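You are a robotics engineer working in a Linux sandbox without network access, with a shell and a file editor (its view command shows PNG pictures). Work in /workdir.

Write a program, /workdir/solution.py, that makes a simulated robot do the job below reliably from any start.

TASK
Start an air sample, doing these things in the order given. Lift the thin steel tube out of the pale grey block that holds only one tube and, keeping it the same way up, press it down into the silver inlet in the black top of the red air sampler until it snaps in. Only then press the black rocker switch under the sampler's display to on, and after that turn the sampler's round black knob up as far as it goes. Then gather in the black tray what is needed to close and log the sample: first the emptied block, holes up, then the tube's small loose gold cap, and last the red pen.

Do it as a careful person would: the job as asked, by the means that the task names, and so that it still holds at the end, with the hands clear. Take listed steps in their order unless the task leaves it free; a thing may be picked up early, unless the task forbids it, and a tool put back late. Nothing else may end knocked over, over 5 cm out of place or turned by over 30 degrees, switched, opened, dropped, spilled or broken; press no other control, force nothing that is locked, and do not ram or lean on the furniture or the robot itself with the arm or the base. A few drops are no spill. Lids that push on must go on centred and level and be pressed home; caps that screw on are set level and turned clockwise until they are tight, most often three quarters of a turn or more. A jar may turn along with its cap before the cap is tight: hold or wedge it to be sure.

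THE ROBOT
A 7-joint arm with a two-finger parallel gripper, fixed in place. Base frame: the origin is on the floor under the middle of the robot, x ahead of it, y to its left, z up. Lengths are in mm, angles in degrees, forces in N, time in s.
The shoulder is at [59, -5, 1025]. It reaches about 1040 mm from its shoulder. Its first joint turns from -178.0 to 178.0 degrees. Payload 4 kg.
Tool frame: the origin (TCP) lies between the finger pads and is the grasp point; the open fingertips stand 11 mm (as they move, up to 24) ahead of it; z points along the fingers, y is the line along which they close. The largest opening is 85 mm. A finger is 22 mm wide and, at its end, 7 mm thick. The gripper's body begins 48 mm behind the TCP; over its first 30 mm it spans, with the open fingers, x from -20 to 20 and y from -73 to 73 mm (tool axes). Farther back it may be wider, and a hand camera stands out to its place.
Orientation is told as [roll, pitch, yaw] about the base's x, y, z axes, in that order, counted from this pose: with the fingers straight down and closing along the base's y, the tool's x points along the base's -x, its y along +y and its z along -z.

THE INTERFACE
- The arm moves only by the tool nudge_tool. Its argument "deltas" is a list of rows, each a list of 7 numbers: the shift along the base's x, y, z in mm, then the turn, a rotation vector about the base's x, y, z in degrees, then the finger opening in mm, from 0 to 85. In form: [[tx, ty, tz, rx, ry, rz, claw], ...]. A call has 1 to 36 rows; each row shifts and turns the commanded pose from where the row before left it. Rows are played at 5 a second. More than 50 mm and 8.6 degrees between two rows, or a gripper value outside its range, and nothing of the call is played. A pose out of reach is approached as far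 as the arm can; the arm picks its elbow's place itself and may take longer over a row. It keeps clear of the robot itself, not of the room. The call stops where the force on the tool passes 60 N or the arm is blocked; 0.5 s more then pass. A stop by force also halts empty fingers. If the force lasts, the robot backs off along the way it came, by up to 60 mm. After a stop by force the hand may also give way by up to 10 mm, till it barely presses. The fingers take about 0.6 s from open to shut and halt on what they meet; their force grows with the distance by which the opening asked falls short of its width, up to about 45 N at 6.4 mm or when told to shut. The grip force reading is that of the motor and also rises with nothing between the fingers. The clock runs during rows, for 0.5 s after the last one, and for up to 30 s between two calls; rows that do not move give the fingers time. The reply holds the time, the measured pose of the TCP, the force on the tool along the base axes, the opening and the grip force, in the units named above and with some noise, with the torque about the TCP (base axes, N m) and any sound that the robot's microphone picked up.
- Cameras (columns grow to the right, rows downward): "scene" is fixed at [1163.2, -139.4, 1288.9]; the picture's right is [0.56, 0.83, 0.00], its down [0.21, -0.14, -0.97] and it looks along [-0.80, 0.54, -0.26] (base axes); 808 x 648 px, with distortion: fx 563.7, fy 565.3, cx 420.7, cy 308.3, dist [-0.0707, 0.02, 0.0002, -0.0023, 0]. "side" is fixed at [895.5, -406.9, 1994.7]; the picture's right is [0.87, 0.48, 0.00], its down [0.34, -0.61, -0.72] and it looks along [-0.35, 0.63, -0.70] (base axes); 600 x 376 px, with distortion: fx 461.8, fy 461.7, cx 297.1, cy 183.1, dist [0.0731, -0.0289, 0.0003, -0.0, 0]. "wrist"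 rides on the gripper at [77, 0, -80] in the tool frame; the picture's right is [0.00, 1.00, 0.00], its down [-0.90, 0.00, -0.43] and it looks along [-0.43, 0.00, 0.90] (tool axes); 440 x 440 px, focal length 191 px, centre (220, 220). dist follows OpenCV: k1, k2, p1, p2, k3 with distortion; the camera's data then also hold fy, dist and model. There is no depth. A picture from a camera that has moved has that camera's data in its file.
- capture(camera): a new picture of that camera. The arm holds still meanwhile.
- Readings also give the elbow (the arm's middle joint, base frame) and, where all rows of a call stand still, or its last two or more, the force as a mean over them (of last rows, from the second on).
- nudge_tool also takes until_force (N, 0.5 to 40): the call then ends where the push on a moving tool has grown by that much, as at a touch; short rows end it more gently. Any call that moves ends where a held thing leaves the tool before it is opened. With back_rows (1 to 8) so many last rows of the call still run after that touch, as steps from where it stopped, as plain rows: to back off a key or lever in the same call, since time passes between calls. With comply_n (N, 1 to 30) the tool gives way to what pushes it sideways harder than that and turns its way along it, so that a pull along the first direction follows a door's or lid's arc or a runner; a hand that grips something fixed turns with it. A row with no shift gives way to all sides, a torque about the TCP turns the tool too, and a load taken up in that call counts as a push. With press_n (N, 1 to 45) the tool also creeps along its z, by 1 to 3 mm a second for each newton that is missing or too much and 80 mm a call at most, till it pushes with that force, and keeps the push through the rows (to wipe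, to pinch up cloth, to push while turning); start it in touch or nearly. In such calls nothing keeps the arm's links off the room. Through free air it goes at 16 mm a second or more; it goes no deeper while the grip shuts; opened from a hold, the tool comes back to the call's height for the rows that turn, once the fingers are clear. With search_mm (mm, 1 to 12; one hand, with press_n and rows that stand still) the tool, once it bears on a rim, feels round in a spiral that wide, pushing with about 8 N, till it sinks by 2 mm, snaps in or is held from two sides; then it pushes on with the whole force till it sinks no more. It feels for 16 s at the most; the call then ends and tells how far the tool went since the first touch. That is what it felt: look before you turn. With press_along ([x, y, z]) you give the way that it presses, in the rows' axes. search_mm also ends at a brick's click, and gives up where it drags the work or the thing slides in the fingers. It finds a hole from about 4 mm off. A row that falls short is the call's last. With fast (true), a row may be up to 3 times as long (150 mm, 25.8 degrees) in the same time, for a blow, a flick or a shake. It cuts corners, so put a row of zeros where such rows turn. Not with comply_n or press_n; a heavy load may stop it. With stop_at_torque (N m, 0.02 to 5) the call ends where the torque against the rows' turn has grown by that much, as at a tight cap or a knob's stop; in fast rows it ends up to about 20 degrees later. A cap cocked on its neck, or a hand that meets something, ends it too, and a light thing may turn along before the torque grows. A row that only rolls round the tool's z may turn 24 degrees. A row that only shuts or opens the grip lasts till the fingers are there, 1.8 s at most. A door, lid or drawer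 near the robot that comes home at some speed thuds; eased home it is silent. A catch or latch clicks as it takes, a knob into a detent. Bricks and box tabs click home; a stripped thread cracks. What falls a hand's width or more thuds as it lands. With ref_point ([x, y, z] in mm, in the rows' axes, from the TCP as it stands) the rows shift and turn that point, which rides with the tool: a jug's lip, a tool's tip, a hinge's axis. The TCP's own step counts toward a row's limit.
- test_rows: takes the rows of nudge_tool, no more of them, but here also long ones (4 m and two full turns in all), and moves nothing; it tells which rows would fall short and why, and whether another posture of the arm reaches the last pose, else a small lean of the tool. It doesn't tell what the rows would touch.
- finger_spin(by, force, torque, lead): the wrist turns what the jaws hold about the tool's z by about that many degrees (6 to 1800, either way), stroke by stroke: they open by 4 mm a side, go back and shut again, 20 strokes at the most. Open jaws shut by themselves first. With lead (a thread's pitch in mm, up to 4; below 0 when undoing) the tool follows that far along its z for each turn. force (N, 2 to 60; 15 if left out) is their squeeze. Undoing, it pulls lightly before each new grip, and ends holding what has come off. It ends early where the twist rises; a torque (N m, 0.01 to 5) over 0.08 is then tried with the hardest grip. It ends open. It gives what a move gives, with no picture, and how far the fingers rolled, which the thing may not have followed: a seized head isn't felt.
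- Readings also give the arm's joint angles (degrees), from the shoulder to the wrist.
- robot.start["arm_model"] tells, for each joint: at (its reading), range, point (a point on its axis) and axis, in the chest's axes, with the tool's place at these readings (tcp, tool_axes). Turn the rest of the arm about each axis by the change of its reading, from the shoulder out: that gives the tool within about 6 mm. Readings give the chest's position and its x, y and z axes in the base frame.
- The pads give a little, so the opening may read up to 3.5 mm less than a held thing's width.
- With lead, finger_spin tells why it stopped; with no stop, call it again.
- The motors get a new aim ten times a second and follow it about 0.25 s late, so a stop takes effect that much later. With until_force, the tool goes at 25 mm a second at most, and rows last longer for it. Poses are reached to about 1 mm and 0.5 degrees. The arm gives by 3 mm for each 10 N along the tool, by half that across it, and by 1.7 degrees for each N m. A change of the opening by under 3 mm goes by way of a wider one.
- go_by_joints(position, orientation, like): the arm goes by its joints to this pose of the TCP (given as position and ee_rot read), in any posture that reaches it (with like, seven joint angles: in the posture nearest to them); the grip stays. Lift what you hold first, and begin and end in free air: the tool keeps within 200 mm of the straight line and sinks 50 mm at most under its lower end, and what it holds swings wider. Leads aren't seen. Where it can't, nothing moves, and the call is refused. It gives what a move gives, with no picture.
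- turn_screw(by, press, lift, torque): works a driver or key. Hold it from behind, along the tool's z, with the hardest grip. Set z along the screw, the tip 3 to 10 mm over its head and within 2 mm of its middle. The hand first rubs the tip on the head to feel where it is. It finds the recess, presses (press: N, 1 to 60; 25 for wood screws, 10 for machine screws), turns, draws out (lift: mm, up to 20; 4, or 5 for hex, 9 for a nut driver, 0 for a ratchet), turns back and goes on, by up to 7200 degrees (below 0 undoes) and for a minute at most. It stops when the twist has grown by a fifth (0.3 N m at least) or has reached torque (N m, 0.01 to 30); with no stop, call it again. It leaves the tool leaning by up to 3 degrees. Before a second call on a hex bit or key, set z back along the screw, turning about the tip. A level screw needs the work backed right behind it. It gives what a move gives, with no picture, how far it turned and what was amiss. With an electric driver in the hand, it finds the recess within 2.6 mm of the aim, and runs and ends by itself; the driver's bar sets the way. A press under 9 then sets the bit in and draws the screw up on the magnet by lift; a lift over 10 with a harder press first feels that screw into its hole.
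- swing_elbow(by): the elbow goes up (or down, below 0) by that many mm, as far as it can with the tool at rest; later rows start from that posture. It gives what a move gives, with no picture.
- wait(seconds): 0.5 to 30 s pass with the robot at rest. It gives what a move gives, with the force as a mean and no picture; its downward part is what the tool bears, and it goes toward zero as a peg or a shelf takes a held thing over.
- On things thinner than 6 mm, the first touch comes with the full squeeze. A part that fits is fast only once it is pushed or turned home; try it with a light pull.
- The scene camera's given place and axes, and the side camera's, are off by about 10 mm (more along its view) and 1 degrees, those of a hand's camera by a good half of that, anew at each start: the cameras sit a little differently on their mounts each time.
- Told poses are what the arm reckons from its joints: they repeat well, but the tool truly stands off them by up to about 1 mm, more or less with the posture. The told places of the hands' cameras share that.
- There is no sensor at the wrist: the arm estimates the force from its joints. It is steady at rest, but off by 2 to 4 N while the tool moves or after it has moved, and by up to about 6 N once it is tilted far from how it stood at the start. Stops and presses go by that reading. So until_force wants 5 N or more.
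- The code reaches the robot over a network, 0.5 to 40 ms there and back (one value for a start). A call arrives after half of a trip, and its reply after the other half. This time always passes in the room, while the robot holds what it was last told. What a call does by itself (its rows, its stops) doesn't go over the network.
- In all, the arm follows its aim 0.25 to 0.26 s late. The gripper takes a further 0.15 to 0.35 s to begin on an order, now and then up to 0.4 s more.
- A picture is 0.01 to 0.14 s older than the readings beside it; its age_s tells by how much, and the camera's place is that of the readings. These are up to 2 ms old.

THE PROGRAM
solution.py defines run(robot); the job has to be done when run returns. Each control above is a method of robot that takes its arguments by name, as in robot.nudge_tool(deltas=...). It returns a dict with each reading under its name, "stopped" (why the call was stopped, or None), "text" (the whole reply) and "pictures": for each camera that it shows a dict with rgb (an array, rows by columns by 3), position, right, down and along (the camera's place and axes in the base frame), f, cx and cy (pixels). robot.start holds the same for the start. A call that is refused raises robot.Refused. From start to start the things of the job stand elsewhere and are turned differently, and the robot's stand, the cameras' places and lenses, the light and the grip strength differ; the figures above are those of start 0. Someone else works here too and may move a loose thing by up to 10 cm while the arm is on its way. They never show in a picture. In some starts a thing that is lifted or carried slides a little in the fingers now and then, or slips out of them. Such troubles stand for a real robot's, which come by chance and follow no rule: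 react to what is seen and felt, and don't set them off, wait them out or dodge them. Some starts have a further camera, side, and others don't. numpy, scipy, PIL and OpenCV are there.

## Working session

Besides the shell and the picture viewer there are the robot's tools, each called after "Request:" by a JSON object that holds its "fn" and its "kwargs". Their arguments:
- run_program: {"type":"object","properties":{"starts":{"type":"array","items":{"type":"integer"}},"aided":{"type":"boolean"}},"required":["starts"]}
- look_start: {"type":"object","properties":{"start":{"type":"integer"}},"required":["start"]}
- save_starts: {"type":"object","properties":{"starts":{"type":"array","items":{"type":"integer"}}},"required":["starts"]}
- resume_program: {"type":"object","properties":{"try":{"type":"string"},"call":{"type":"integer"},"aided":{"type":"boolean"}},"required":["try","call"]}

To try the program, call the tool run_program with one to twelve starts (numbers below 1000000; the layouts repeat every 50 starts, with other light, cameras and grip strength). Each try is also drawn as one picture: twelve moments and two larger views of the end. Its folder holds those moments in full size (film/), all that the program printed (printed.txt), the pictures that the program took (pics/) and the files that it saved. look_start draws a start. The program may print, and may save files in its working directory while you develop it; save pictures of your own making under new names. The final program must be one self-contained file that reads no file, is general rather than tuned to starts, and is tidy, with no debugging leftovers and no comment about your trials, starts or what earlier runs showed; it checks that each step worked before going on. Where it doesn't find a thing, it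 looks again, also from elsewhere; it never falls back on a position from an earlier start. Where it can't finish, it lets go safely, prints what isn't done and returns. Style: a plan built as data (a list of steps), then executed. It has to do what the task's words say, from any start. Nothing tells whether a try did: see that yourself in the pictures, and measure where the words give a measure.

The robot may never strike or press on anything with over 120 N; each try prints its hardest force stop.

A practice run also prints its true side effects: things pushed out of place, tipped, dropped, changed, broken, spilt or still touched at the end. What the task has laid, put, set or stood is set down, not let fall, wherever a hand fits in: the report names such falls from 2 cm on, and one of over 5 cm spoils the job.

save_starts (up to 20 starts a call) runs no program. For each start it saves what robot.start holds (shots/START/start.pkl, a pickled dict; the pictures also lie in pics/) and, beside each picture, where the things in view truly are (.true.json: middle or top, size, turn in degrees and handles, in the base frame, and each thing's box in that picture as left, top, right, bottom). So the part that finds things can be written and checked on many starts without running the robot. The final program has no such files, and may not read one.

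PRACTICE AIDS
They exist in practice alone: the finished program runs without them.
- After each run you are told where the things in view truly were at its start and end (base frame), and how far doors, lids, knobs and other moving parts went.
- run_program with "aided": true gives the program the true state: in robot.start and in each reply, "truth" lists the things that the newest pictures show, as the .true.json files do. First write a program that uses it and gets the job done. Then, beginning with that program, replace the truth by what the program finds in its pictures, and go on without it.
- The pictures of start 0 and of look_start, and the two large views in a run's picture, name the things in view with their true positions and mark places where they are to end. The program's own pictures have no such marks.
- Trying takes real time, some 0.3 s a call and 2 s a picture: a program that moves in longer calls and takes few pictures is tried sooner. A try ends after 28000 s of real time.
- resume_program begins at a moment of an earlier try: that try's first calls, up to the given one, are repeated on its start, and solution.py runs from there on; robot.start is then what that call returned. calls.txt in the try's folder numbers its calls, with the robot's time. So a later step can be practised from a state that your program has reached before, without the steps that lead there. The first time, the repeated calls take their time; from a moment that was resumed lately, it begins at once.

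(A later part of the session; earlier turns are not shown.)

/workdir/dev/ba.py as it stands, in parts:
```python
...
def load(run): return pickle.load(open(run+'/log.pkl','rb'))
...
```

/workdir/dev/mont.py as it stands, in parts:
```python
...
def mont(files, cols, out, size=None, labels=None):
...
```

```bash
cd /workdir && ls -la . parts dev runs && cat parts/10_geo.py && cat dev/base.py
```

```text
.:
total 40
drwxr-xr-x  8 agent agent 4096 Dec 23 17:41 .
drwxr-xr-x 22 root  root  4096 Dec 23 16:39 ..
drwxr-xr-x  2 agent agent 4096 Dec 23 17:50 dev
drwxr-xr-x  2 agent agent 4096 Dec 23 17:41 parts
drwxr-xr-x  2 agent agent 4096 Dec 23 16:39 pics
drwxr-xr-x 18 agent agent 4096 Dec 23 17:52 runs
drwxr-xr-x 42 agent agent 4096 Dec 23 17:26 shots
-rw-r--r--  1 agent agent 5685 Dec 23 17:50 solution.py
drwxr-xr-x  3 agent agent 4096 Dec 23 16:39 start0

dev:
total 8048
drwxr-xr-x 2 agent agent    4096 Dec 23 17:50 .
drwxr-xr-x 8 agent agent    4096 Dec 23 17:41 ..
-rw-r--r-- 1 agent agent 1101861 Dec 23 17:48 a.png
-rw-r--r-- 1 agent agent 2837674 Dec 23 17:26 b.png
-rw-r--r-- 1 agent agent    2977 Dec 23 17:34 ba.py
-rw-r--r-- 1 agent agent    4453 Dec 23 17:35 base.py
-rw-r--r-- 1 agent agent 2885624 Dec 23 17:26 c.png
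-rw-r--r-- 1 agent agent     522 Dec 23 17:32 crop.py
-rw-r--r-- 1 agent agent    1822 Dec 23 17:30 e1.py
-rw-r--r-- 1 agent agent    3188 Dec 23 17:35 e2.py
-rw-r--r-- 1 agent agent    1129 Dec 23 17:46 e3.py
-rw-r--r-- 1 agent agent    1232 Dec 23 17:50 e4.py
-rw-r--r-- 1 agent agent  649923 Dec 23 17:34 f2.png
-rw-r--r-- 1 agent agent  650663 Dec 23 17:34 f3.png
-rw-r--r-- 1 agent agent    1252 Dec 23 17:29 kin.py
-rw-r--r-- 1 agent agent     405 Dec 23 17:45 lay.py
-rw-r--r-- 1 agent agent     176 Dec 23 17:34 m0.npy
-rw-r--r-- 1 agent agent     176 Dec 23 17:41 m1.npy
-rw-r--r-- 1 agent agent     761 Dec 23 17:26 mont.py
-rw-r--r-- 1 agent agent    3108 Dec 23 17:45 reach.py
-rw-r--r-- 1 agent agent     418 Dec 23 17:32 showlog.py
-rw-r--r-- 1 agent agent     632 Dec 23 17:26 summ.py
-rw-r--r-- 1 agent agent    1728 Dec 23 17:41 t.py
-rw-r--r-- 1 agent agent    1184 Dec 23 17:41 t2.py
-rw-r--r-- 1 agent agent    1925 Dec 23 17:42 t3.py
-rw-r--r-- 1 agent agent    1015 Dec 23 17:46 t4.py
-rw-r--r-- 1 agent agent    2524 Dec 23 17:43 t5.py
-rw-r--r-- 1 agent agent    1131 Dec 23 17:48 t6.py
-rw-r--r-- 1 agent agent    1408 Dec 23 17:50 t7.py
-rw-r--r-- 1 agent agent    1699 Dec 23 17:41 vis0.py

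parts:
total 12
drwxr-xr-x 2 agent agent 4096 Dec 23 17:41 .
drwxr-xr-x 8 agent agent 4096 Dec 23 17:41 ..
-rw-r--r-- 1 agent agent 2915 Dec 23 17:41 10_geo.py

runs:
total 72
drwxr-xr-x 18 agent agent 4096 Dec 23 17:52 .
drwxr-xr-x  8 agent agent 4096 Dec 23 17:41 ..
drwxr-xr-x  4 agent agent 4096 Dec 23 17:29 003_start0
drwxr-xr-x  4 agent agent 4096 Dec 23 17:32 004_start0
drwxr-xr-x  4 agent agent 4096 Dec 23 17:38 005_start0
drwxr-xr-x  4 agent agent 4096 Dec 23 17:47 006_start25
drwxr-xr-x  4 agent agent 4096 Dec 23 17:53 007_start1
drwxr-xr-x  4 agent agent 4096 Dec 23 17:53 007_start10
drwxr-xr-x  4 agent agent 4096 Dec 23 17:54 007_start12
drwxr-xr-x  4 agent agent 4096 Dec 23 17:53 007_start18
drwxr-xr-x  4 agent agent 4096 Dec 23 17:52 007_start22
drwxr-xr-x  4 agent agent 4096 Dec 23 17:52 007_start25
drwxr-xr-x  4 agent agent 4096 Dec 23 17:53 007_start3
drwxr-xr-x  4 agent agent 4096 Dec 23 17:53 007_start32
drwxr-xr-x  4 agent agent 4096 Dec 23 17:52 007_start34
drwxr-xr-x  4 agent agent 4096 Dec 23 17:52 007_start38
drwxr-xr-x  4 agent agent 4096 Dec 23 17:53 007_start4
drwxr-xr-x  4 agent agent 4096 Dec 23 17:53 007_start8
# ---------------------------------------------------------------- geometry

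X, Y, Z = np.eye(3)
FINGERS_DOWN = np.diag([-1.0, 1.0, -1.0])


def unit(v):
    v = np.asarray(v, float)
    return v / np.linalg.norm(v, axis=-1, keepdims=True)


def flat(v):
    return np.asarray(v, float) * [1, 1, 0]


def at_height(p, z):
    return np.array([p[0], p[1], z], float)


def wrap(angle, period=360):
    return (angle + period / 2) % period - period / 2


def heading(angle):
    return np.array([np.cos(np.radians(angle)), np.sin(np.radians(angle)), 0.0])


def bearing(v):
    return np.degrees(np.arctan2(v[1], v[0]))


def turn(axis, angle):
    """Rotation matrix, or a stack of them, about a unit axis."""
    return Rotation.from_rotvec(np.multiply.outer(angle, axis), degrees=True).as_matrix()


def aim(azimuth, tilt):
    """Tool axes with the fingers tilted from straight down toward an azimuth, camera on that side."""
    return turn(Z, azimuth) @ turn(Y, 180 - tilt) @ turn(Z, 180)


def place(points, pose):
    """Points of a thing that stands at pose = (x, y, z, yaw), in the base frame."""
    return np.asarray(points, float) @ turn(Z, pose[3]).T + pose[:3]


def fingertip(opening):
    """How far the fingertips stand ahead of the TCP."""
    return np.sqrt(57.15 ** 2 - (opening / 2 - 5.7) ** 2) - 32.85


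def rounded_box(half_x, half_y, radius, z, spacing):
    """Points round a rectangle with round corners, with their outward normals."""
    points, normals = [], []
    for k in range(4):
        long, short = ((half_x, half_y), (half_y, half_x))[k % 2]
        along = np.arange(radius - short + spacing / 2, short - radius, spacing)
        arc = np.radians(np.linspace(15, 75, 3))
        normal = np.vstack([np.tile(X, (len(along), 1)), np.column_stack([np.cos(arc), np.sin(arc), 0 * arc])])
        core = np.column_stack([np.full(len(normal), long - radius),
                                np.r_[along, np.full(3, short - radius)], np.full(len(normal), z)])
        points.append((core + radius * normal) @ turn(Z, 90 * k).T)
        normals.append(normal @ turn(Z, 90 * k).T)
    return np.vstack(points), np.vstack(normals)


def outline(corners, spacing, sides=None, margin=0.12):
    """Samples along a flat convex polygon: rows of (point, direction along it, direction inward)."""
    corners = np.asarray(corners, float)
    rows = []
    for k in range(len(corners)) if sides is None else sides:
        a, b = corners[k], corners[(k + 1) % len(corners)]
        along, inward = unit(b - a), corners.mean(0) - a
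        inward = unit(inward - along * (inward @ along))
        count = max(2, round(np.linalg.norm(b - a) / spacing))
        rows += [(a + (b - a) * s, along, inward) for s in np.linspace(margin, 1 - margin, count)]
    return np.array(rows)


def placed_edges(edges, pose):
    moved = edges @ turn(Z, pose[3]).T
    moved[:, 0] += pose[:3]
    return moved


import numpy as np, cv2, pickle, time
from scipy.spatial.transform import Rotation as Rot
R0 = np.diag([-1.0, 1.0, -1.0])
Z = np.array([0, 0, 1.0])
def unit(v):
    v = np.asarray(v, float); return v / np.linalg.norm(v)
def rz(a): return Rot.from_euler('z', a, degrees=True).as_matrix()
def rv(axis, a): return Rot.from_rotvec(unit(axis) * a, degrees=True).as_matrix()
def down(yaw): return rz(yaw) @ R0
def frame(z, x):
    z = unit(z); x = unit(x - np.dot(x, z) * z); return np.column_stack([x, np.cross(z, x), z])
class Arm:
    def __init__(s, robot):
        s.r = robot; s.grip = 85.0; s.take(robot.start); s.log=[]
    def take(s, rep):
        s.rep = rep
        s.p = np.array(rep['position'], float)
        s.R = Rot.from_euler('xyz', rep['ee_rot'], degrees=True).as_matrix() @ R0
        s.q = np.array(rep['joint angles'])
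        return rep
    def show(s, tag=''):
        r = s.rep
        print(tag, r['t'], 'p', r['position'], 'F', r['ft_force'], 'T', r['torque'], 'w', r['width'], r['grasp_force'], r['stopped'] or '')
        extra = [l for l in r['text'].split('\n') if l.split(':')[0] not in ('t','position','ee_rot','ft_force','torque','width','grasp_force','joint angles','elbow','chest position','chest axes') and not l.startswith('joints allow')]
        if extra: print('    ', extra)
    def rows(s, p, R=None, step=40, astep=8, grip=None):
        if grip is not None: s.grip = grip
        d = np.asarray(p, float) - s.p
        w = np.zeros(3) if R is None else Rot.from_matrix(R @ s.R.T).as_rotvec(degrees=True)
        n = max(1, int(np.ceil(max(np.linalg.norm(d) / step, np.linalg.norm(w) / astep))))
        return [[*map(float, d / n), *map(float, w / n), float(s.grip)]] * n
    def move(s, p, R=None, step=40, astep=8, grip=None, **kw):
        rows = s.rows(p, R, step, astep, grip)
        for i in range(0, len(rows), 36):
            s.take(s.r.nudge_tool(deltas=rows[i:i + 36], **kw))
            if s.rep['stopped']: break
        return s.rep
    def hand(s, w, n=1):
        s.grip = w
        return s.take(s.r.nudge_tool(deltas=[[0, 0, 0, 0, 0, 0, float(w)]] * n))
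    def joints(s, p, R, like=None):
        e = Rot.from_matrix(R @ R0.T).as_euler('xyz', degrees=True)
        kw = {} if like is None else dict(like=[float(x) for x in like])
        return s.take(s.r.go_by_joints(position=[float(x) for x in p], orientation=[float(x) for x in e], **kw))
    def snap(s, tag, cam='wrist'):
        rep = dict(s.r.capture(camera=cam)); rep['arm'] = {k: v for k, v in s.rep.items() if k != 'pictures'}
        s.log.append((tag, cam, rep))
        pickle.dump(s.log, open('log.pkl', 'wb'))
        return rep['pictures'][cam]
def truth(rep):
    return {t['name']: t for t in rep.get('truth', []) if 'centre' in t}
def Ry(a): return Rot.from_euler('y', a, degrees=True).as_matrix()
SH = np.array([60., 0, 1025]); L1, L2, L3 = 420.8, 314.3, 309.4
LIM = np.array([[-175, 175], [-126, 126], [-175, 175], [2, 145], [-175, 175], [-117, 117], [-175, 175.]])
def wrap(a): return (np.asarray(a) + 180) % 360 - 180
def ik(p, R, swivel=0.0, flip=1):
    W = p - R[:, 2] * L3; d = W - SH; D = np.linalg.norm(d); u = d / D
    c4 = (D * D - L1 * L1 - L2 * L2) / (2 * L1 * L2)
    if abs(c4) > 1: return None
    q4 = np.degrees(np.arccos(c4))
    a = (L1 * L1 - L2 * L2 + D * D) / (2 * D); h = np.sqrt(L1 * L1 - a * a)
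    up = unit(Z - u * u[2]); E = SH + a * u + h * (rv(u, swivel) @ up)
    e = (E - SH) / L1; f = (W - E) / L2
    out = []
    for s2 in (1, -1):
        q1 = np.degrees(np.arctan2(s2 * e[1], s2 * e[0])); q2 = s2 * np.degrees(np.arccos(e[2]))
        A = rz(q1) @ Ry(q2); g = A.T @ f
        q3 = -np.degrees(np.arctan2(g[1], g[0]))
        A = A @ rz(-q3) @ Ry(q4)
        M = A.T @ R @ np.diag([-1., -1, 1])
        q6 = flip * np.degrees(np.arccos(np.clip(M[2, 2], -1, 1)))
        q5 = -np.degrees(np.arctan2(flip * M[1, 2], flip * M[0, 2]))
        q7 = -np.degrees(np.arctan2(flip * M[2, 1], -flip * M[2, 0]))
        out.append(wrap([q1, q2, q3, q4, q5, q6, q7]))
    return min(out, key=lambda q: abs(q[2]))
def aim(az, tilt, cam=1):
    d = np.array([np.cos(np.radians(az)), np.sin(np.radians(az)), 0]); t = np.radians(tilt)
    return frame(d * np.sin(t) - Z * np.cos(t), cam * (d * np.cos(t) + Z * np.sin(t)))
def azim(p): return np.degrees(np.arctan2(p[1] - SH[1], p[0] - SH[0]))
def polar(az, r, z): return np.array([SH[0] + r * np.cos(np.radians(az)), r * np.sin(np.radians(az)), z])
```

```bash
cd /workdir && cat dev/vis0.py dev/t2.py dev/ba.py dev/t3.py
```

```text
import numpy as np, cv2, pickle, sys, time
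from scipy.spatial.transform import Rotation
from scipy.optimize import least_squares
np.set_printoptions(precision=2,suppress=True,linewidth=170)
exec(open('/workdir/parts/10_geo.py').read())
CAMERA_AT=np.array([77.,0,-80]); CAMERA_AXES=turn(Y,-25.5)@turn(Z,90)
def sample(image,uv):
    uv=np.asarray(uv,np.float32); s=uv.shape[:-1]
    from scipy.ndimage import map_coordinates
    return map_coordinates(image,[uv[...,1].ravel()-.5,uv[...,0].ravel()-.5],order=1,mode='nearest').reshape(s)
def trace(image,project,edges,reach):
    uv=project(edges[:,0]); t=unit(project(edges[:,0]+0.2*edges[:,1])-uv); n=t[:,::-1]*[1,-1]
    n*=np.sign(np.sum((project(edges[:,0]+0.2*edges[:,2])-uv)*n,1))[:,None]
    s=np.arange(-reach-1,reach+1.01,0.25)
    prof=sample(image,uv[:,None]+s[:,None]*n[:,None]); g=prof[:,4:]-prof[:,:-4]; s=s[2:-2]
    k=np.argmax(g[:,2:-2],1)+2; idx=k[:,None]+np.arange(-2,3); w=np.take_along_axis(g,idx,1); peak=w[:,2]
    a,b,c=w[:,0],w[:,2],w[:,4]; off=s[k]+0.5*np.clip(0.5*(a-c)/np.minimum(a-2*b+c,-1e-6),-1,1)
    return uv+off[:,None]*n,n,peak
def camproj(m,f=191.4):
    o=CAMERA_AT+CAMERA_AXES@m[:3]; A=CAMERA_AXES@Rotation.from_rotvec(m[3:],degrees=True).as_matrix()
    def pr(P):
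        c=(P-o)@A; return c[...,:2]/c[...,2:]*f+220
    return pr
def pads(w,g=(1.2,6.3,0,35.5,11)):
    t=fingertip(w)+g[2]; e=np.vstack([outline([[0,0,0],[0,s*5,0],[0,s*5,-35],[0,0,-35]],3,margin=0.25) for s in (-1,1)])
    sg=np.repeat([-1,1],len(e)//2)
    e[:,0,0]=g[4]; e[:,0,1]=sg*(w/2+g[0])+e[:,0,1]/5*(g[1]-g[0]); e[:,0,2]=t+e[:,0,2]/35*g[3]
    return e
def gray(rgb): return cv2.GaussianBlur(rgb.astype(np.float32).mean(2),(0,0),0.7)
exec(open('dev/vis0.py').read())
import os
g=np.array([0.7,5.76,0,33.3,11]); E=pads(85.1,g)
def coarse(im):
    gy,gx=np.gradient(cv2.GaussianBlur(np.log(im+10),(0,0),1.0))
    r=np.arange(-15,15.1,1); T=np.stack(np.meshgrid(r,r,r),-1).reshape(-1,3)
    pr=camproj(np.zeros(6)); uv0=pr(E[:,0]); t=unit(pr(E[:,0]+.2*E[:,1])-uv0); n=t[:,::-1]*[1,-1]; n*=np.sign(np.sum((pr(E[:,0]+.2*E[:,2])-uv0)*n,1))[:,None]
    uv=pr(E[None,:,0]-(T@CAMERA_AXES.T)[:,None]).astype(int)
    s=np.clip(gx[uv[...,1],uv[...,0]]*n[:,0]+gy[uv[...,1],uv[...,0]]*n[:,1],-0.05,0.12).mean(1)
    return T[np.argmax(s)],s.max()
out=[]
for i in sorted(map(int,os.listdir('shots'))):
    im=gray(pickle.load(open(f'shots/{i}/start.pkl','rb'))['pictures']['wrist']['rgb'])
    x,sc=coarse(im); x0=x
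    for reach in (2.5,1.5):
        uv,n,s=trace(im,camproj(np.r_[x,0,0,0]),E,reach); ok=s>2
        r=least_squares(lambda y:np.sum((camproj(np.r_[y[:3],0,0,y[3]])(E[:,0])-uv)*n,1)[ok],np.r_[x,0],loss='cauchy',f_scale=0.4); x=r.x[:3]
    out.append(r.x); 
    if i<40: print(i,x0,round(sc,3),r.x,np.median(np.abs(r.fun)).round(2),ok.sum())
out=np.array(out); print(len(out),out.mean(0),out.std(0),np.median(out,0))
import numpy as np, cv2, pickle, sys, time
from scipy.spatial.transform import Rotation as Rot
from scipy.optimize import least_squares
np.set_printoptions(precision=2,suppress=True,linewidth=150)
def load(run): return pickle.load(open(run+'/log.pkl','rb'))
def campose(pic,m):
    A=np.column_stack([pic['right'],pic['down'],pic['along']]); U,_,V=np.linalg.svd(A); A=U@V
    return pic['position']+A@m[:3], A@Rot.from_rotvec(m[3:],degrees=True).as_matrix()
def proj(pic,m,P):
    o,A=campose(pic,m); c=(np.asarray(P,float)-o)@A; return c[...,:2]/c[...,2:]*pic['f']+[pic['cx'],pic['cy']]
def rays(pic,m,uv):
    o,A=campose(pic,m); uv=np.atleast_2d(uv); d=np.column_stack([(uv-[pic['cx'],pic['cy']])/pic['f'],np.ones(len(uv))])@A.T
    return o,d/np.linalg.norm(d,axis=1)[:,None]
MASK=np.full((440,440),255,np.uint8)
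cv2.fillPoly(MASK,[np.array([[0,300],[60,295],[125,240],[175,240],[175,355],[265,355],[270,240],[320,240],[385,295],[440,300],[440,440],[0,440]])],0)
def feats(pic):
    g=cv2.cvtColor(pic['rgb'],cv2.COLOR_RGB2GRAY); g=(255*(g/255.)**0.6).astype(np.uint8)
    k,d=cv2.SIFT_create(1500,contrastThreshold=0.01,enable_precise_upscale=True).detectAndCompute(g,MASK)
    return np.array([x.pt for x in k])+OFF,d
OFF=0.5
def epi(pa,pb,m,ua,ub):
    oa,da=rays(pa,m,ua); ob,db=rays(pb,m,ub); b=ob-oa; b/=np.linalg.norm(b)
    na=np.cross(b,da); nb=np.cross(b,db)
    return np.sum(na*db,1)/np.sqrt(np.sum(na*na,1)+np.sum(nb*nb,1))*pa['f']
def calib(pics,verbose=True):
    F=[feats(p) for p in pics]; M=[]
    for i in range(len(pics)):
        for j in range(i):
            if np.linalg.norm(pics[i]['position']-pics[j]['position'])<30: continue
            mm=cv2.BFMatcher().knnMatch(F[i][1],F[j][1],k=2); mm=[a for a,b in mm if a.distance<0.75*b.distance]
            if len(mm)<8: continue
            ua=F[i][0][[a.queryIdx for a in mm]]; ub=F[j][0][[a.trainIdx for a in mm]]
            ok=np.abs(epi(pics[i],pics[j],np.zeros(6),ua,ub))<8
            if ok.sum()>=8: M.append((i,j,ua[ok],ub[ok]))
    def res(m): return np.concatenate([epi(pics[i],pics[j],m,a,b) for i,j,a,b in M])
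    m=np.zeros(6)
    for s in (2,0.7,0.3): 
        r=least_squares(res,m,loss='cauchy',f_scale=s); m=r.x
    if verbose: print(len(M),len(r.fun),np.median(np.abs(r.fun)),m,np.sqrt(np.diag(np.linalg.inv(r.jac.T@r.jac)))*0.3)
    return m
def tri(obs,m):
    A=np.zeros((3,3)); b=np.zeros(3)
    for pic,uv in obs:
        o,d=rays(pic,m,uv); d=d[0]; Q=np.eye(3)-np.outer(d,d); A+=Q; b+=Q@o
    P=np.linalg.solve(A,b); return P,[np.round(proj(p,m,P)-uv,1) for p,uv in obs]
if __name__=='__main__':
    L=load(sys.argv[1]); D={t:r['pictures'][c] for t,c,r in L if c=='wrist'}
    t=time.time(); m=calib([p for k,p in D.items() if k!='f3']); print(time.time()-t)
    calib([D[k] for k in ('ov10','ov45','ov80')])
    calib([D[k] for k in ('ov10','ov45','ov80','b0','b1','b2')])
    calib([D[k] for k in ('ov45','ov80','b0','b1','b2','f0','f1','f2')])
    np.save('dev/m0.npy',m)
exec(open('dev/vis0.py').read())
sys.path.insert(0,'dev'); import ba
L=ba.load('runs/004_start0'); D={t:r['pictures'][c] for t,c,r in L if c=='wrist'}
def rect(cx,hx,hy): return [[cx-hx,-hy,0],[cx+hx,-hy,0],[cx+hx,hy,0],[cx-hx,hy,0]]
def model(h=6,pitch=42):
    e=[outline(rect(0,65,21),5,margin=0.06)]
    for c in (0,pitch):
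        o=outline(rect(c,6,6),4,margin=0.3); o[:,0]=[c,0,0]+(o[:,0]-[c,0,0])*h/6; o[:,2]*=-1; e.append(o)
    return np.vstack(e)
m=np.array([-5.08,-0.76,-1,-0.13,0.08,-0.71]); x=np.r_[m,307,624,882,-103,6,42]
tags=['ov80','b0','b1','b2','c0','c1','f0']
for reach in (4,2,1.5):
    M=[]
    for t in tags:
        pic=D[t]; E=placed_edges(model(*x[10:]),x[6:10]); uv,n,s=trace(gray(pic['rgb']),lambda P:ba.proj(pic,x[:6],P),E,reach)
        M.append((pic,uv,n,(s>10)&(uv.min(1)>3)&(uv.max(1)<437)))
    def res(y):
        E=placed_edges(model(*y[10:]),y[6:10])
        return np.concatenate([np.sum((ba.proj(p,y[:6],E[:,0])-uv)*n,1)[ok] for p,uv,n,ok in M]+[(y[8:9]-882)*3])
    r=least_squares(res,x,loss='cauchy',f_scale=0.4); x=r.x; print(x,np.median(np.abs(r.fun)), np.sqrt(np.diag(np.linalg.inv(r.jac.T@r.jac)))*0.3)
for pic,uv,n,ok in M:
    E=placed_edges(model(*x[10:]),x[6:10]); print(np.median(np.abs(np.sum((ba.proj(pic,x[:6],E[:,0])-uv)*n,1)[ok])).round(2),ok.sum())
tri=ba.tri
c,s=np.cos(np.radians(-21)),np.sin(np.radians(-21)); Rl=np.array([[c,-s,0],[s,c,0],[0,0,1]]); C=np.array([541,667,0])
for mm in (x[:6],m):
  P,e=tri([(D['top1'],np.array([232.58,340.44])),(D['top0'],np.array([229.1,366])),(D['ov45'],np.array([160.06,105.55])),(D['ov80'],np.array([426,135]))],mm); print('inlet',(P-C)@Rl,e)
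  P,e=tri([(D['f1'],np.array([228.3,228.5])),(D['f2'],np.array([358,232.5])),(D['f0'],np.array([272,132.5]))],mm); print('knob ctr',(P-C)@Rl,e)
  P,e=tri([(D['b1'],np.array([219.7,213.5])),(D['b2'],np.array([219,141.3])),(D['f3'],np.array([72.5,266.3]))],mm); print('tube top',P,e)
```

```bash
cd /workdir && cat dev/t5.py dev/t6.py dev/reach.py dev/lay.py dev/showlog.py dev/crop.py dev/e4.py; nproc; free -g
```

```text
exec(open('dev/vis0.py').read())
sys.path.insert(0,'dev'); import ba
L=ba.load('runs/004_start0')+ba.load('runs/005_start0'); D={t:r['pictures'][c] for t,c,r in L if c=='wrist'}
L2=ba.load('runs/004_start0'); D.update({t+'_':r['pictures'][c] for t,c,r in L2 if c=='wrist'})
m=np.array([-5.1,0.2,-0.6,-0.17,0.06,-0.8])
P0,N0=rounded_box(95,70,22,0,8)
def model(x,eye):
    pose=np.array([x[0],x[1],0,x[2]]); hx,hy,r,zl,zh=x[3:8]
    core=P0-22*N0; core=core*[(hx-r)/73,(hy-r)/48,0]; P=core+r*N0
    T=np.cross(Z,N0); out=[]
    for z,s in ((zl,1),(zh,-1)): out.append(np.stack([P+Z*z,T,np.tile(s*Z,(len(P),1))],1))
    e=(eye-pose[:3])@turn(Z,pose[3])
    vis=np.sum(unit(flat(e-P))*N0,1)>0.3; vis=np.r_[vis,vis]
    cs=np.array([[a*(hx-r),b*(hy-r),0] for a in(-1,1) for b in(-1,1)]); d=flat(cs-e); az=wrap(np.degrees(np.arctan2(d[:,1],d[:,0]))-bearing(-e)); hw=np.degrees(np.arcsin(r/np.linalg.norm(d,axis=1)))
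    for s in (-1,1):
        k=np.argmax(s*az+hw); n=heading(bearing(-e)+az[k]+s*hw[k]+s*90)
        out.append(np.array([[cs[k]+r*n+Z*z,Z,-n] for z in np.linspace(990,1135,15)]))
    vis=np.r_[vis,np.ones(30,bool)]
    return placed_edges(np.vstack(out),pose),vis
def red(rgb):
    a=cv2.GaussianBlur(rgb.astype(np.float32),(0,0),0.7); return a[...,0]-a[...,1:].max(2)
x=np.array([535.4,652.5,-21,95,70,22,979,1144])
tags=['ov10','ov45','ov80','b0_','b1_','b2_','f0','f1','f2','s0','k4','k6','k5','k3','g0','g2','b']
for reach in (8,5,3,2):
    M=[]
    for t in tags:
        pic=D[t]; o,A=ba.campose(pic,m); E,vis=model(x,o); uv,n,s=trace(red(pic['rgb']),lambda P:ba.proj(pic,m,P),E,reach)
        M.append((pic,o,uv,n,vis&(s>12)&(uv.min(1)>3)&(uv[:,0]<437)&(uv[:,1]<245)&((E[:,0]-o)@A[:,2]>20)))
    r=least_squares(lambda y:np.concatenate([np.sum((ba.proj(p,m,model(y,o)[0][:,0])-uv)*n,1)[ok] for p,o,uv,n,ok in M]),x,loss='cauchy',f_scale=0.7); x=r.x; print(x,np.median(np.abs(r.fun)),len(r.fun))
# display
y=np.array([-60,60,1068,1101,-71.]); pose=np.array([x[0],x[1],0,x[2]])
def disp(y):
    e=outline([[0,0,0],[120,0,0],[120,0,33],[0,0,33]],6); e[:,0]=e[:,0]*[(y[1]-y[0])/120,0,(y[3]-y[2])/33]+[y[0],y[4],y[2]]; return placed_edges(e,pose)
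for reach in (4,2):
    M=[(D[t],*trace(gray(D[t]['rgb']),lambda P:ba.proj(D[t],m,P),disp(y),reach)) for t in ('f0','f1','f2','s0','k4','k6','k5','k3','ov45')]
    r=least_squares(lambda y:np.concatenate([np.sum((ba.proj(p,m,disp(y)[:,0])-uv)*n,1)[(s>15)&(uv.max(1)<437)] for p,uv,n,s in M]),y,loss='cauchy',f_scale=0.7); y=r.x; print(y,np.median(np.abs(r.fun)))
exec(open('dev/vis0.py').read())
sys.path.insert(0,'dev'); import ba
from kin import Kin
def sim(k,q,p1,R1,W,gain=0):
    q=np.array(q,float); p0,R0,_,_=k.fk(q); w=Rotation.from_matrix(R1@R0.T).as_rotvec()
    for s in np.linspace(0,1,60)[1:]:
        pt=p0+(p1-p0)*s; Rt=Rotation.from_rotvec(w*s).as_matrix()@R0
        for it in range(2):
            p,R,P,A=k.fk(q); J=np.vstack([np.cross(A,p-P).T/1000,A.T]); e=np.r_[(pt-p)/1000,Rotation.from_matrix(Rt@R.T).as_rotvec()]
            JW=J*W; q+=np.degrees(JW.T@np.linalg.solve(JW@J.T+1e-5*np.eye(6),e))
    return q
for run,st,pairs in (('runs/004_start0',0,[('ov10','ov45'),('ov45','ov80'),('ov80','top0'),('top0','top1'),('b0','b1'),('b1','b2'),('c0','c1'),('c1','p0'),('p0','t0'),('t0','f0'),('f0','f1'),('f1','f2')]),('runs/006_start25',25,[('h','l0'),('l0','l1'),('l1','l2'),('l2','l3')])):
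    k=Kin(pickle.load(open(f'shots/{st}/start.pkl','rb'))); A={t:r['arm'] for t,c,r in ba.load(run)}
    for a,b in pairs:
        p1,R1,_,_=k.fk(A[b]['joint angles']); q=sim(k,A[a]['joint angles'],p1,R1,np.ones(7)); print(a,b,np.array(A[b]['joint angles']),q-A[b]['joint angles'])
exec(open('dev/vis0.py').read())
sys.path.insert(0,'dev'); from lay import *
SH=np.array([60.,0,1025]); L1,L2,L3=420.8,314.3,309.4
def box(lo,hi,sp=9):
    ax=[np.linspace(a,b,max(2,int((b-a)/sp)+2)) for a,b in zip(lo,hi)]; P=np.stack(np.meshgrid(*ax),-1).reshape(-1,3)
    return P[(np.isclose(P,lo)|np.isclose(P,hi)).sum(1)>=2]
def hand(w):
    t=fingertip(w); h=w/2
    half=[box([-11,h,t-38],[11,h+7,t],5),box([-14,h,t-55],[14,h+14,t-20]),box([-20,0,-105],[20,min(73,h+45),t-55])]
    half=np.vstack(half); ring=np.array([heading(a)*38 for a in range(0,360,20)])
    return np.vstack([half,half*[1,-1,1],box([-54,-17,-127],[-30,17,-86]),box([60,-16,-122],[98,16,-78]),box([30,-46,-172],[80,46,-140]),*[ring+Z*z for z in range(-100,-340,-20)]])
def body(P):
    q=np.abs(P[...,:2])-[75.2,45.7]; d=np.linalg.norm(np.maximum(q,0),axis=-1)+np.minimum(q.max(-1),0)-24
    dz=np.abs(P[...,2]-219)-121
    b=np.hypot(np.maximum(d,0),np.maximum(dz,0))+np.minimum(np.maximum(d,dz),0)
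    return np.minimum(b,P[...,2]-35)
def switch(P): return np.linalg.norm(np.maximum(np.abs(P-[-50,-70,174])-[12,11,17],0),axis=-1)
def reach(p,R):
    W=p-R[...,2]*L3; d=W-SH; D=np.linalg.norm(d,axis=-1,keepdims=True); u=d/D
    a=(L1**2-L2**2+D*D)/(2*D); h=np.sqrt(np.maximum(L1**2-a*a,0)); up=unit(Z-u*u[...,2:]); E=SH+a*u+h*up
    q6=np.degrees(np.arccos(np.sum(unit(W-E)*R[...,2],-1)))
    return D[...,0],q6
H=hand(50); n=-Y; K=np.array([40,-69.7,174])
TH=np.arange(-120,121,10); 
cands=[]
for b in range(-12,91,3):
  for cam in (1,-1):
    e=np.array([Z*np.cos(np.radians(t))+X*np.sin(np.radians(t)) for t in TH]); c,s=np.cos(np.radians(b)),np.sin(np.radians(b))
    z=-(e*c+n*s); x=cam*(n*c-e*s); R=np.stack([x,np.cross(z,x),z],-1)
    # lowest tip corner is 3.5 over the face, and past the knob's axis by 5 mm; for flat approaches keep 8 mm of overlap
    for h0 in (4,7,10):
        corner=K+n*h0-e*min(6,11*s+6*c if b>0 else 6) if b<45 else K+n*h0-e*0+(-(e*s-n*c)*0)
        out=n*c-e*s
        if b>=45: p=K+n*(h0+11*c)-z*fingertip(34)-e*3*c
        else: p=K+n*h0-e*(6-11*max(s,0)*.8)+out*11-z*fingertip(34)
        P=p[:,None]+H@R.transpose(0,2,1); cl=np.minimum(body(P),switch(P)); far=H[:,2]<-30
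        ok=(cl.min(1)>2.5)&(cl[:,far].min(1)>5)
        cands.append((b,cam,h0,p,R,ok))
def best(pose,Dmax=725,q6max=112,span=3):
    A=turn(Z,pose[3]); res=[]
    for b,cam,h0,p,R,ok in cands:
        D,q6=reach(place(p,pose),A@R); g=ok&(D<Dmax)&(q6<q6max)&(D>270)
        run=0;br=0;bi=0
        for i,v in enumerate(g):
            run=run+1 if v else 0
            if run>br: br,bi=run,i
        if br>span: res.append((br,b,cam,h0,TH[bi-br+1],TH[bi]))
    return res
if __name__=='__main__':
  for i in range(40):
    pose=sampler_pose(layout(i)); rad=pose[:3]-SH; gam=wrap(pose[3]-90-bearing(rad)); r=best(pose)
    s=''
    if not r:
        for lim in (1,2,3,4):
            o=[(dy,d) for dy in (-7*lim,0,7*lim) for d in (0,11*lim) if best(pose+np.r_[-unit(flat(rad))*d,dy])]
            if o: s=str(o); break
    print(i,int(gam),int(np.hypot(*rad[:2])),len(r),[tuple(map(int,x)) for x in sorted(r)[-2:]],s)
import json, glob, numpy as np
def layout(i):
    th={}
    for f in glob.glob(f'/workdir/shots/{i}/pics/*.true.json'):
        for t in json.load(open(f))['things']:
            if 'centre' in t: th[t['name']]=t
    return th
def sampler_pose(th):
    s=th['air sampler']; a=np.radians(s['yaw']); c=np.array(s['centre'])+15.3*np.array([np.sin(a),-np.cos(a),0]); return np.array([c[0],c[1],852,s['yaw']])
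import sys, pickle, cv2, numpy as np
sys.path.insert(0,'/workdir/dev')
from mont import mont
L=pickle.load(open(sys.argv[1]+'/log.pkl','rb'))
cols=int(sys.argv[2]); sz=int(sys.argv[3]); tags=sys.argv[4:]
sel=[(t,r['pictures'][c]['rgb'][...,::-1]) for t,c,r in L if (t in tags if tags else c=='wrist')]
mont([np.ascontiguousarray(i) for t,i in sel],cols,'/workdir/dev/a.png',(sz,sz) if sz else None,[t for t,i in sel])
import sys, pickle, cv2, numpy as np
sys.path.insert(0,'/workdir/dev')
from mont import mont
L=pickle.load(open(sys.argv[1]+'/log.pkl','rb'))
D={t:r['pictures'][c]['rgb'][...,::-1] for t,c,r in L}
ims=[];lab=[]
for a in sys.argv[3:]:
    t,x,y,r=a.split(','); x,y,r=int(x),int(y),int(r)
    im=np.pad(D[t],((r,r),(r,r),(0,0)))[y:y+2*r,x:x+2*r]
    ims.append(cv2.resize((255*(im/255.)**0.7).astype(np.uint8),(400,400),interpolation=cv2.INTER_CUBIC)); lab.append(t)
mont(ims,int(sys.argv[2]),'/workdir/dev/a.png',None,lab)
def run(robot):
    a = Arm(robot); T = truth(robot.start)
    a.move(polar(azim(a.p), 310, 1140))
    p, R = polar(-5, 330, 1280), aim(-5, 32)
    a.joints(p, R, ik(p, R)); print(a.q, a.rep['t'])
    for az in (-5, 35, 70):
        a.move(polar(az, 330, 1280), aim(az, 32)); a.hand(85); a.snap('ov%d' % az); T.update(truth(a.log[-1][2])); print(a.q)
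    S = np.array(T['air sampler']['centre']); B = np.array(T['tube block']['centre'])
    C = np.array(T['tube cap']['centre']); P = np.array(T['pen']['centre']); Y = np.array(T['black tray']['centre'])
    az = azim(S); R = aim(az, 70); d = unit(R[:, 2] * [1, 1, 0]); top = np.array([S[0], S[1], 1300])
    a.move(top - d * 200, R); a.hand(85); a.snap('s0'); print(a.q)
    a.move(top - d * 100 + R[:, 1] * 60 - Z * 20, R); a.hand(85); a.snap('s1'); print(a.q)
    a.move(polar(az, 380, 1250), aim(az, 40))
    az = azim(B); R = aim(az, 50)
    a.move(polar(az, 380, 1200), aim(az, 40))
    a.move(B + Z * 15 - R[:, 2] * 150, R); a.hand(85); a.snap('b0'); print(a.q); a.show()
    for tag, Q, dist in (('c0', C, 130), ('p0', P, 150), ('t0', Y, 200)):
        R = aim(azim(Q), 25)
        a.move(Q - R[:, 2] * dist - R[:, 0] * 30, R); a.hand(85); a.snap(tag); print(a.q); a.show()
2
               total        used        free      shared  buff/cache   available
Mem:               3           0           3           0           0           3
Swap:              0           0           0
```

```bash
cd /workdir && cat dev/mont.py && cat > dev/multi.py <<'E'
import sys, pickle, cv2, numpy as np, glob
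sys.path.insert(0,'/workdir/dev')
from mont import mont
pre=sys.argv[1]; starts=sys.argv[2].split(','); tags=sys.argv[3].split(','); cols=int(sys.argv[4]); sz=int(sys.argv[5])
ims=[];lab=[]
for s in starts:
    L=pickle.load(open(f'/workdir/runs/{pre}_start{s}/log.pkl','rb')); D={t:r['pictures'][c]['rgb'][...,::-1] for t,c,r in L}
    for t in tags: ims.append(np.ascontiguousarray(D[t])); lab.append(f'{s} {t}')
mont(ims,cols,'/workdir/dev/a.png',(sz,sz),lab)
E
python dev/multi.py 007 1,3,4,8,10,12 ov-5,ov35,ov70 6 330
```

```text
import sys, cv2, numpy as np
def mont(files, cols, out, size=None, labels=None):
    ims=[cv2.imread(f) if isinstance(f,str) else f for f in files]
    if size: ims=[cv2.resize(i,size,interpolation=cv2.INTER_AREA if i.shape[1]>size[0] else cv2.INTER_CUBIC) for i in ims]
    h=max(i.shape[0] for i in ims); w=max(i.shape[1] for i in ims)
    rows=(len(ims)+cols-1)//cols
    M=np.zeros((rows*h,cols*w,3),np.uint8)
    for k,i in enumerate(ims):
        i=i.copy()
        if labels: cv2.putText(i,str(labels[k]),(5,20),0,0.6,(0,255,255),2)
        M[k//cols*h:k//cols*h+i.shape[0],k%cols*w:k%cols*w+i.shape[1]]=i
    cv2.imwrite(out,M)
if __name__=='__main__':
    mont(sys.argv[3:],int(sys.argv[2]),sys.argv[1],labels=[f.split('/')[-1] for f in sys.argv[3:]])
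```

View /workdir/dev/a.png

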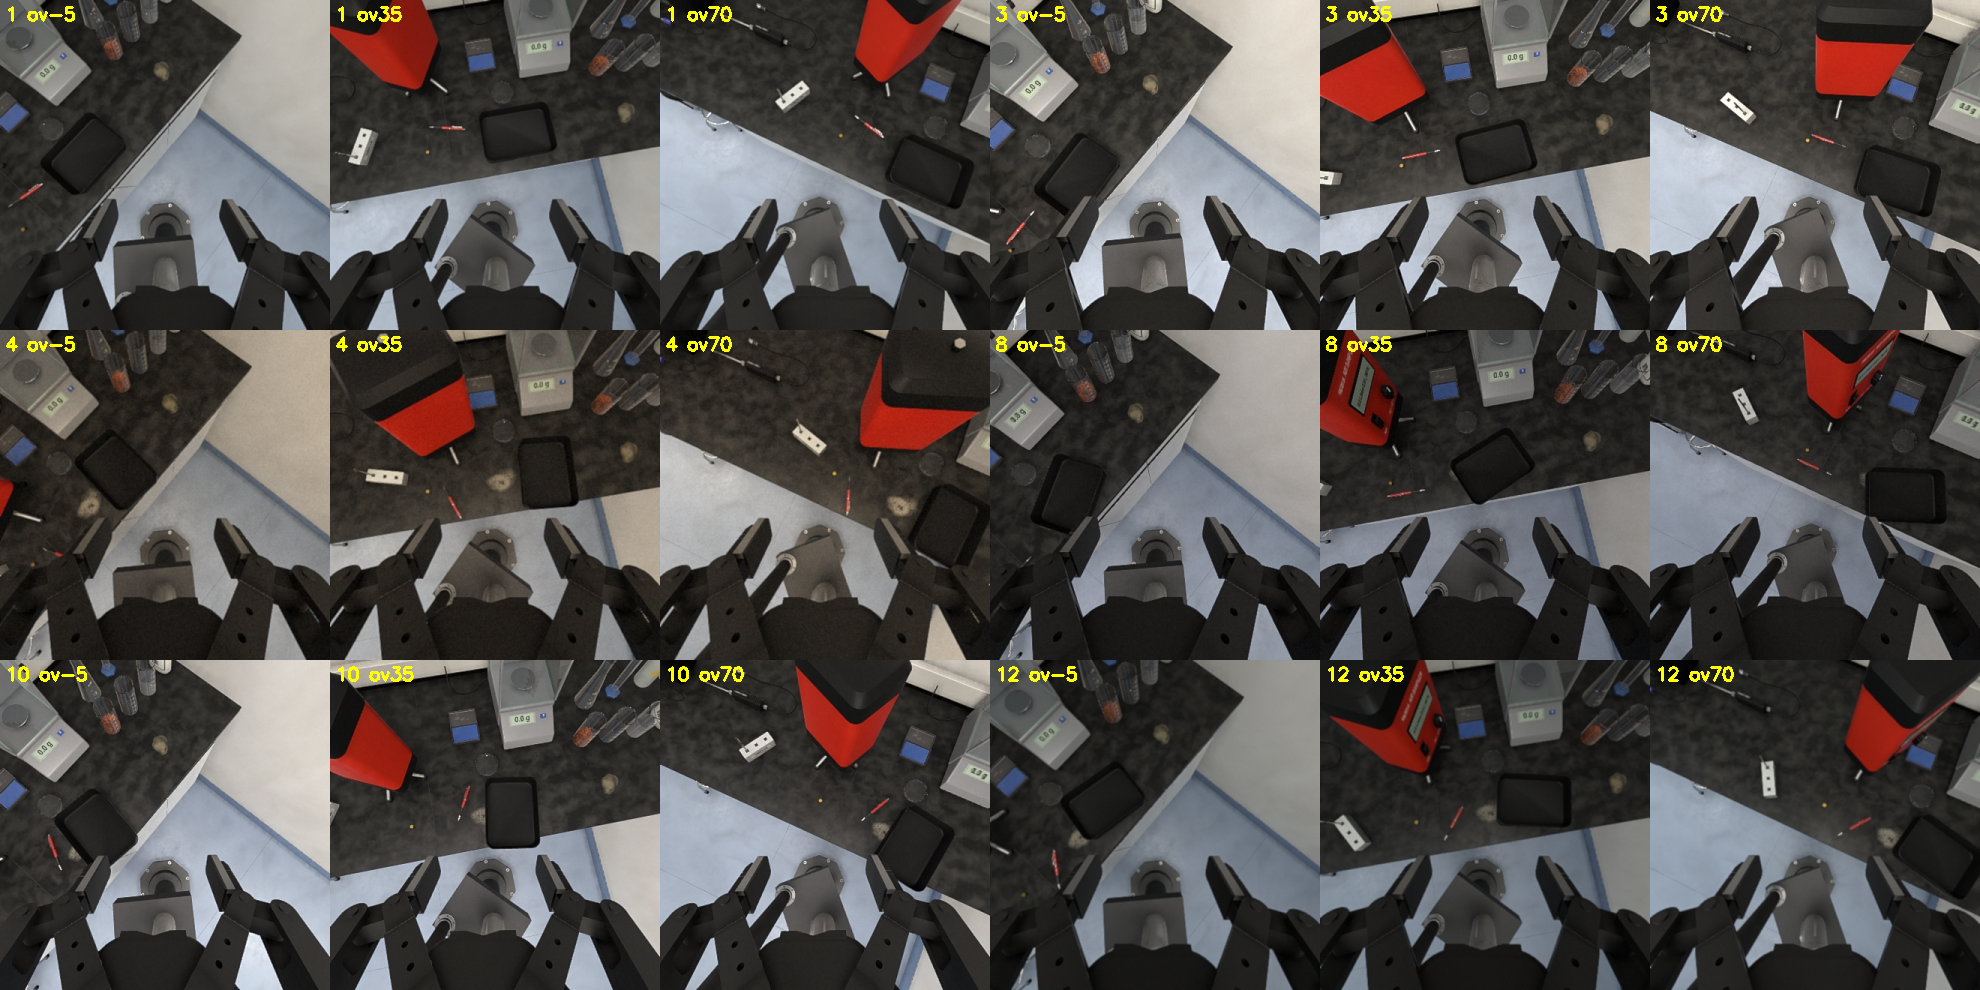

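```bash
cd /workdir && python dev/multi.py 007 18,22,25,32,34,38 ov-5,ov35,ov70 6 330 && cp dev/a.png dev/b.png && python dev/multi.py 007 1,22,25,32 s0,s1,b0,c0,p0,t0 6 330
```

```text
(no output)
```

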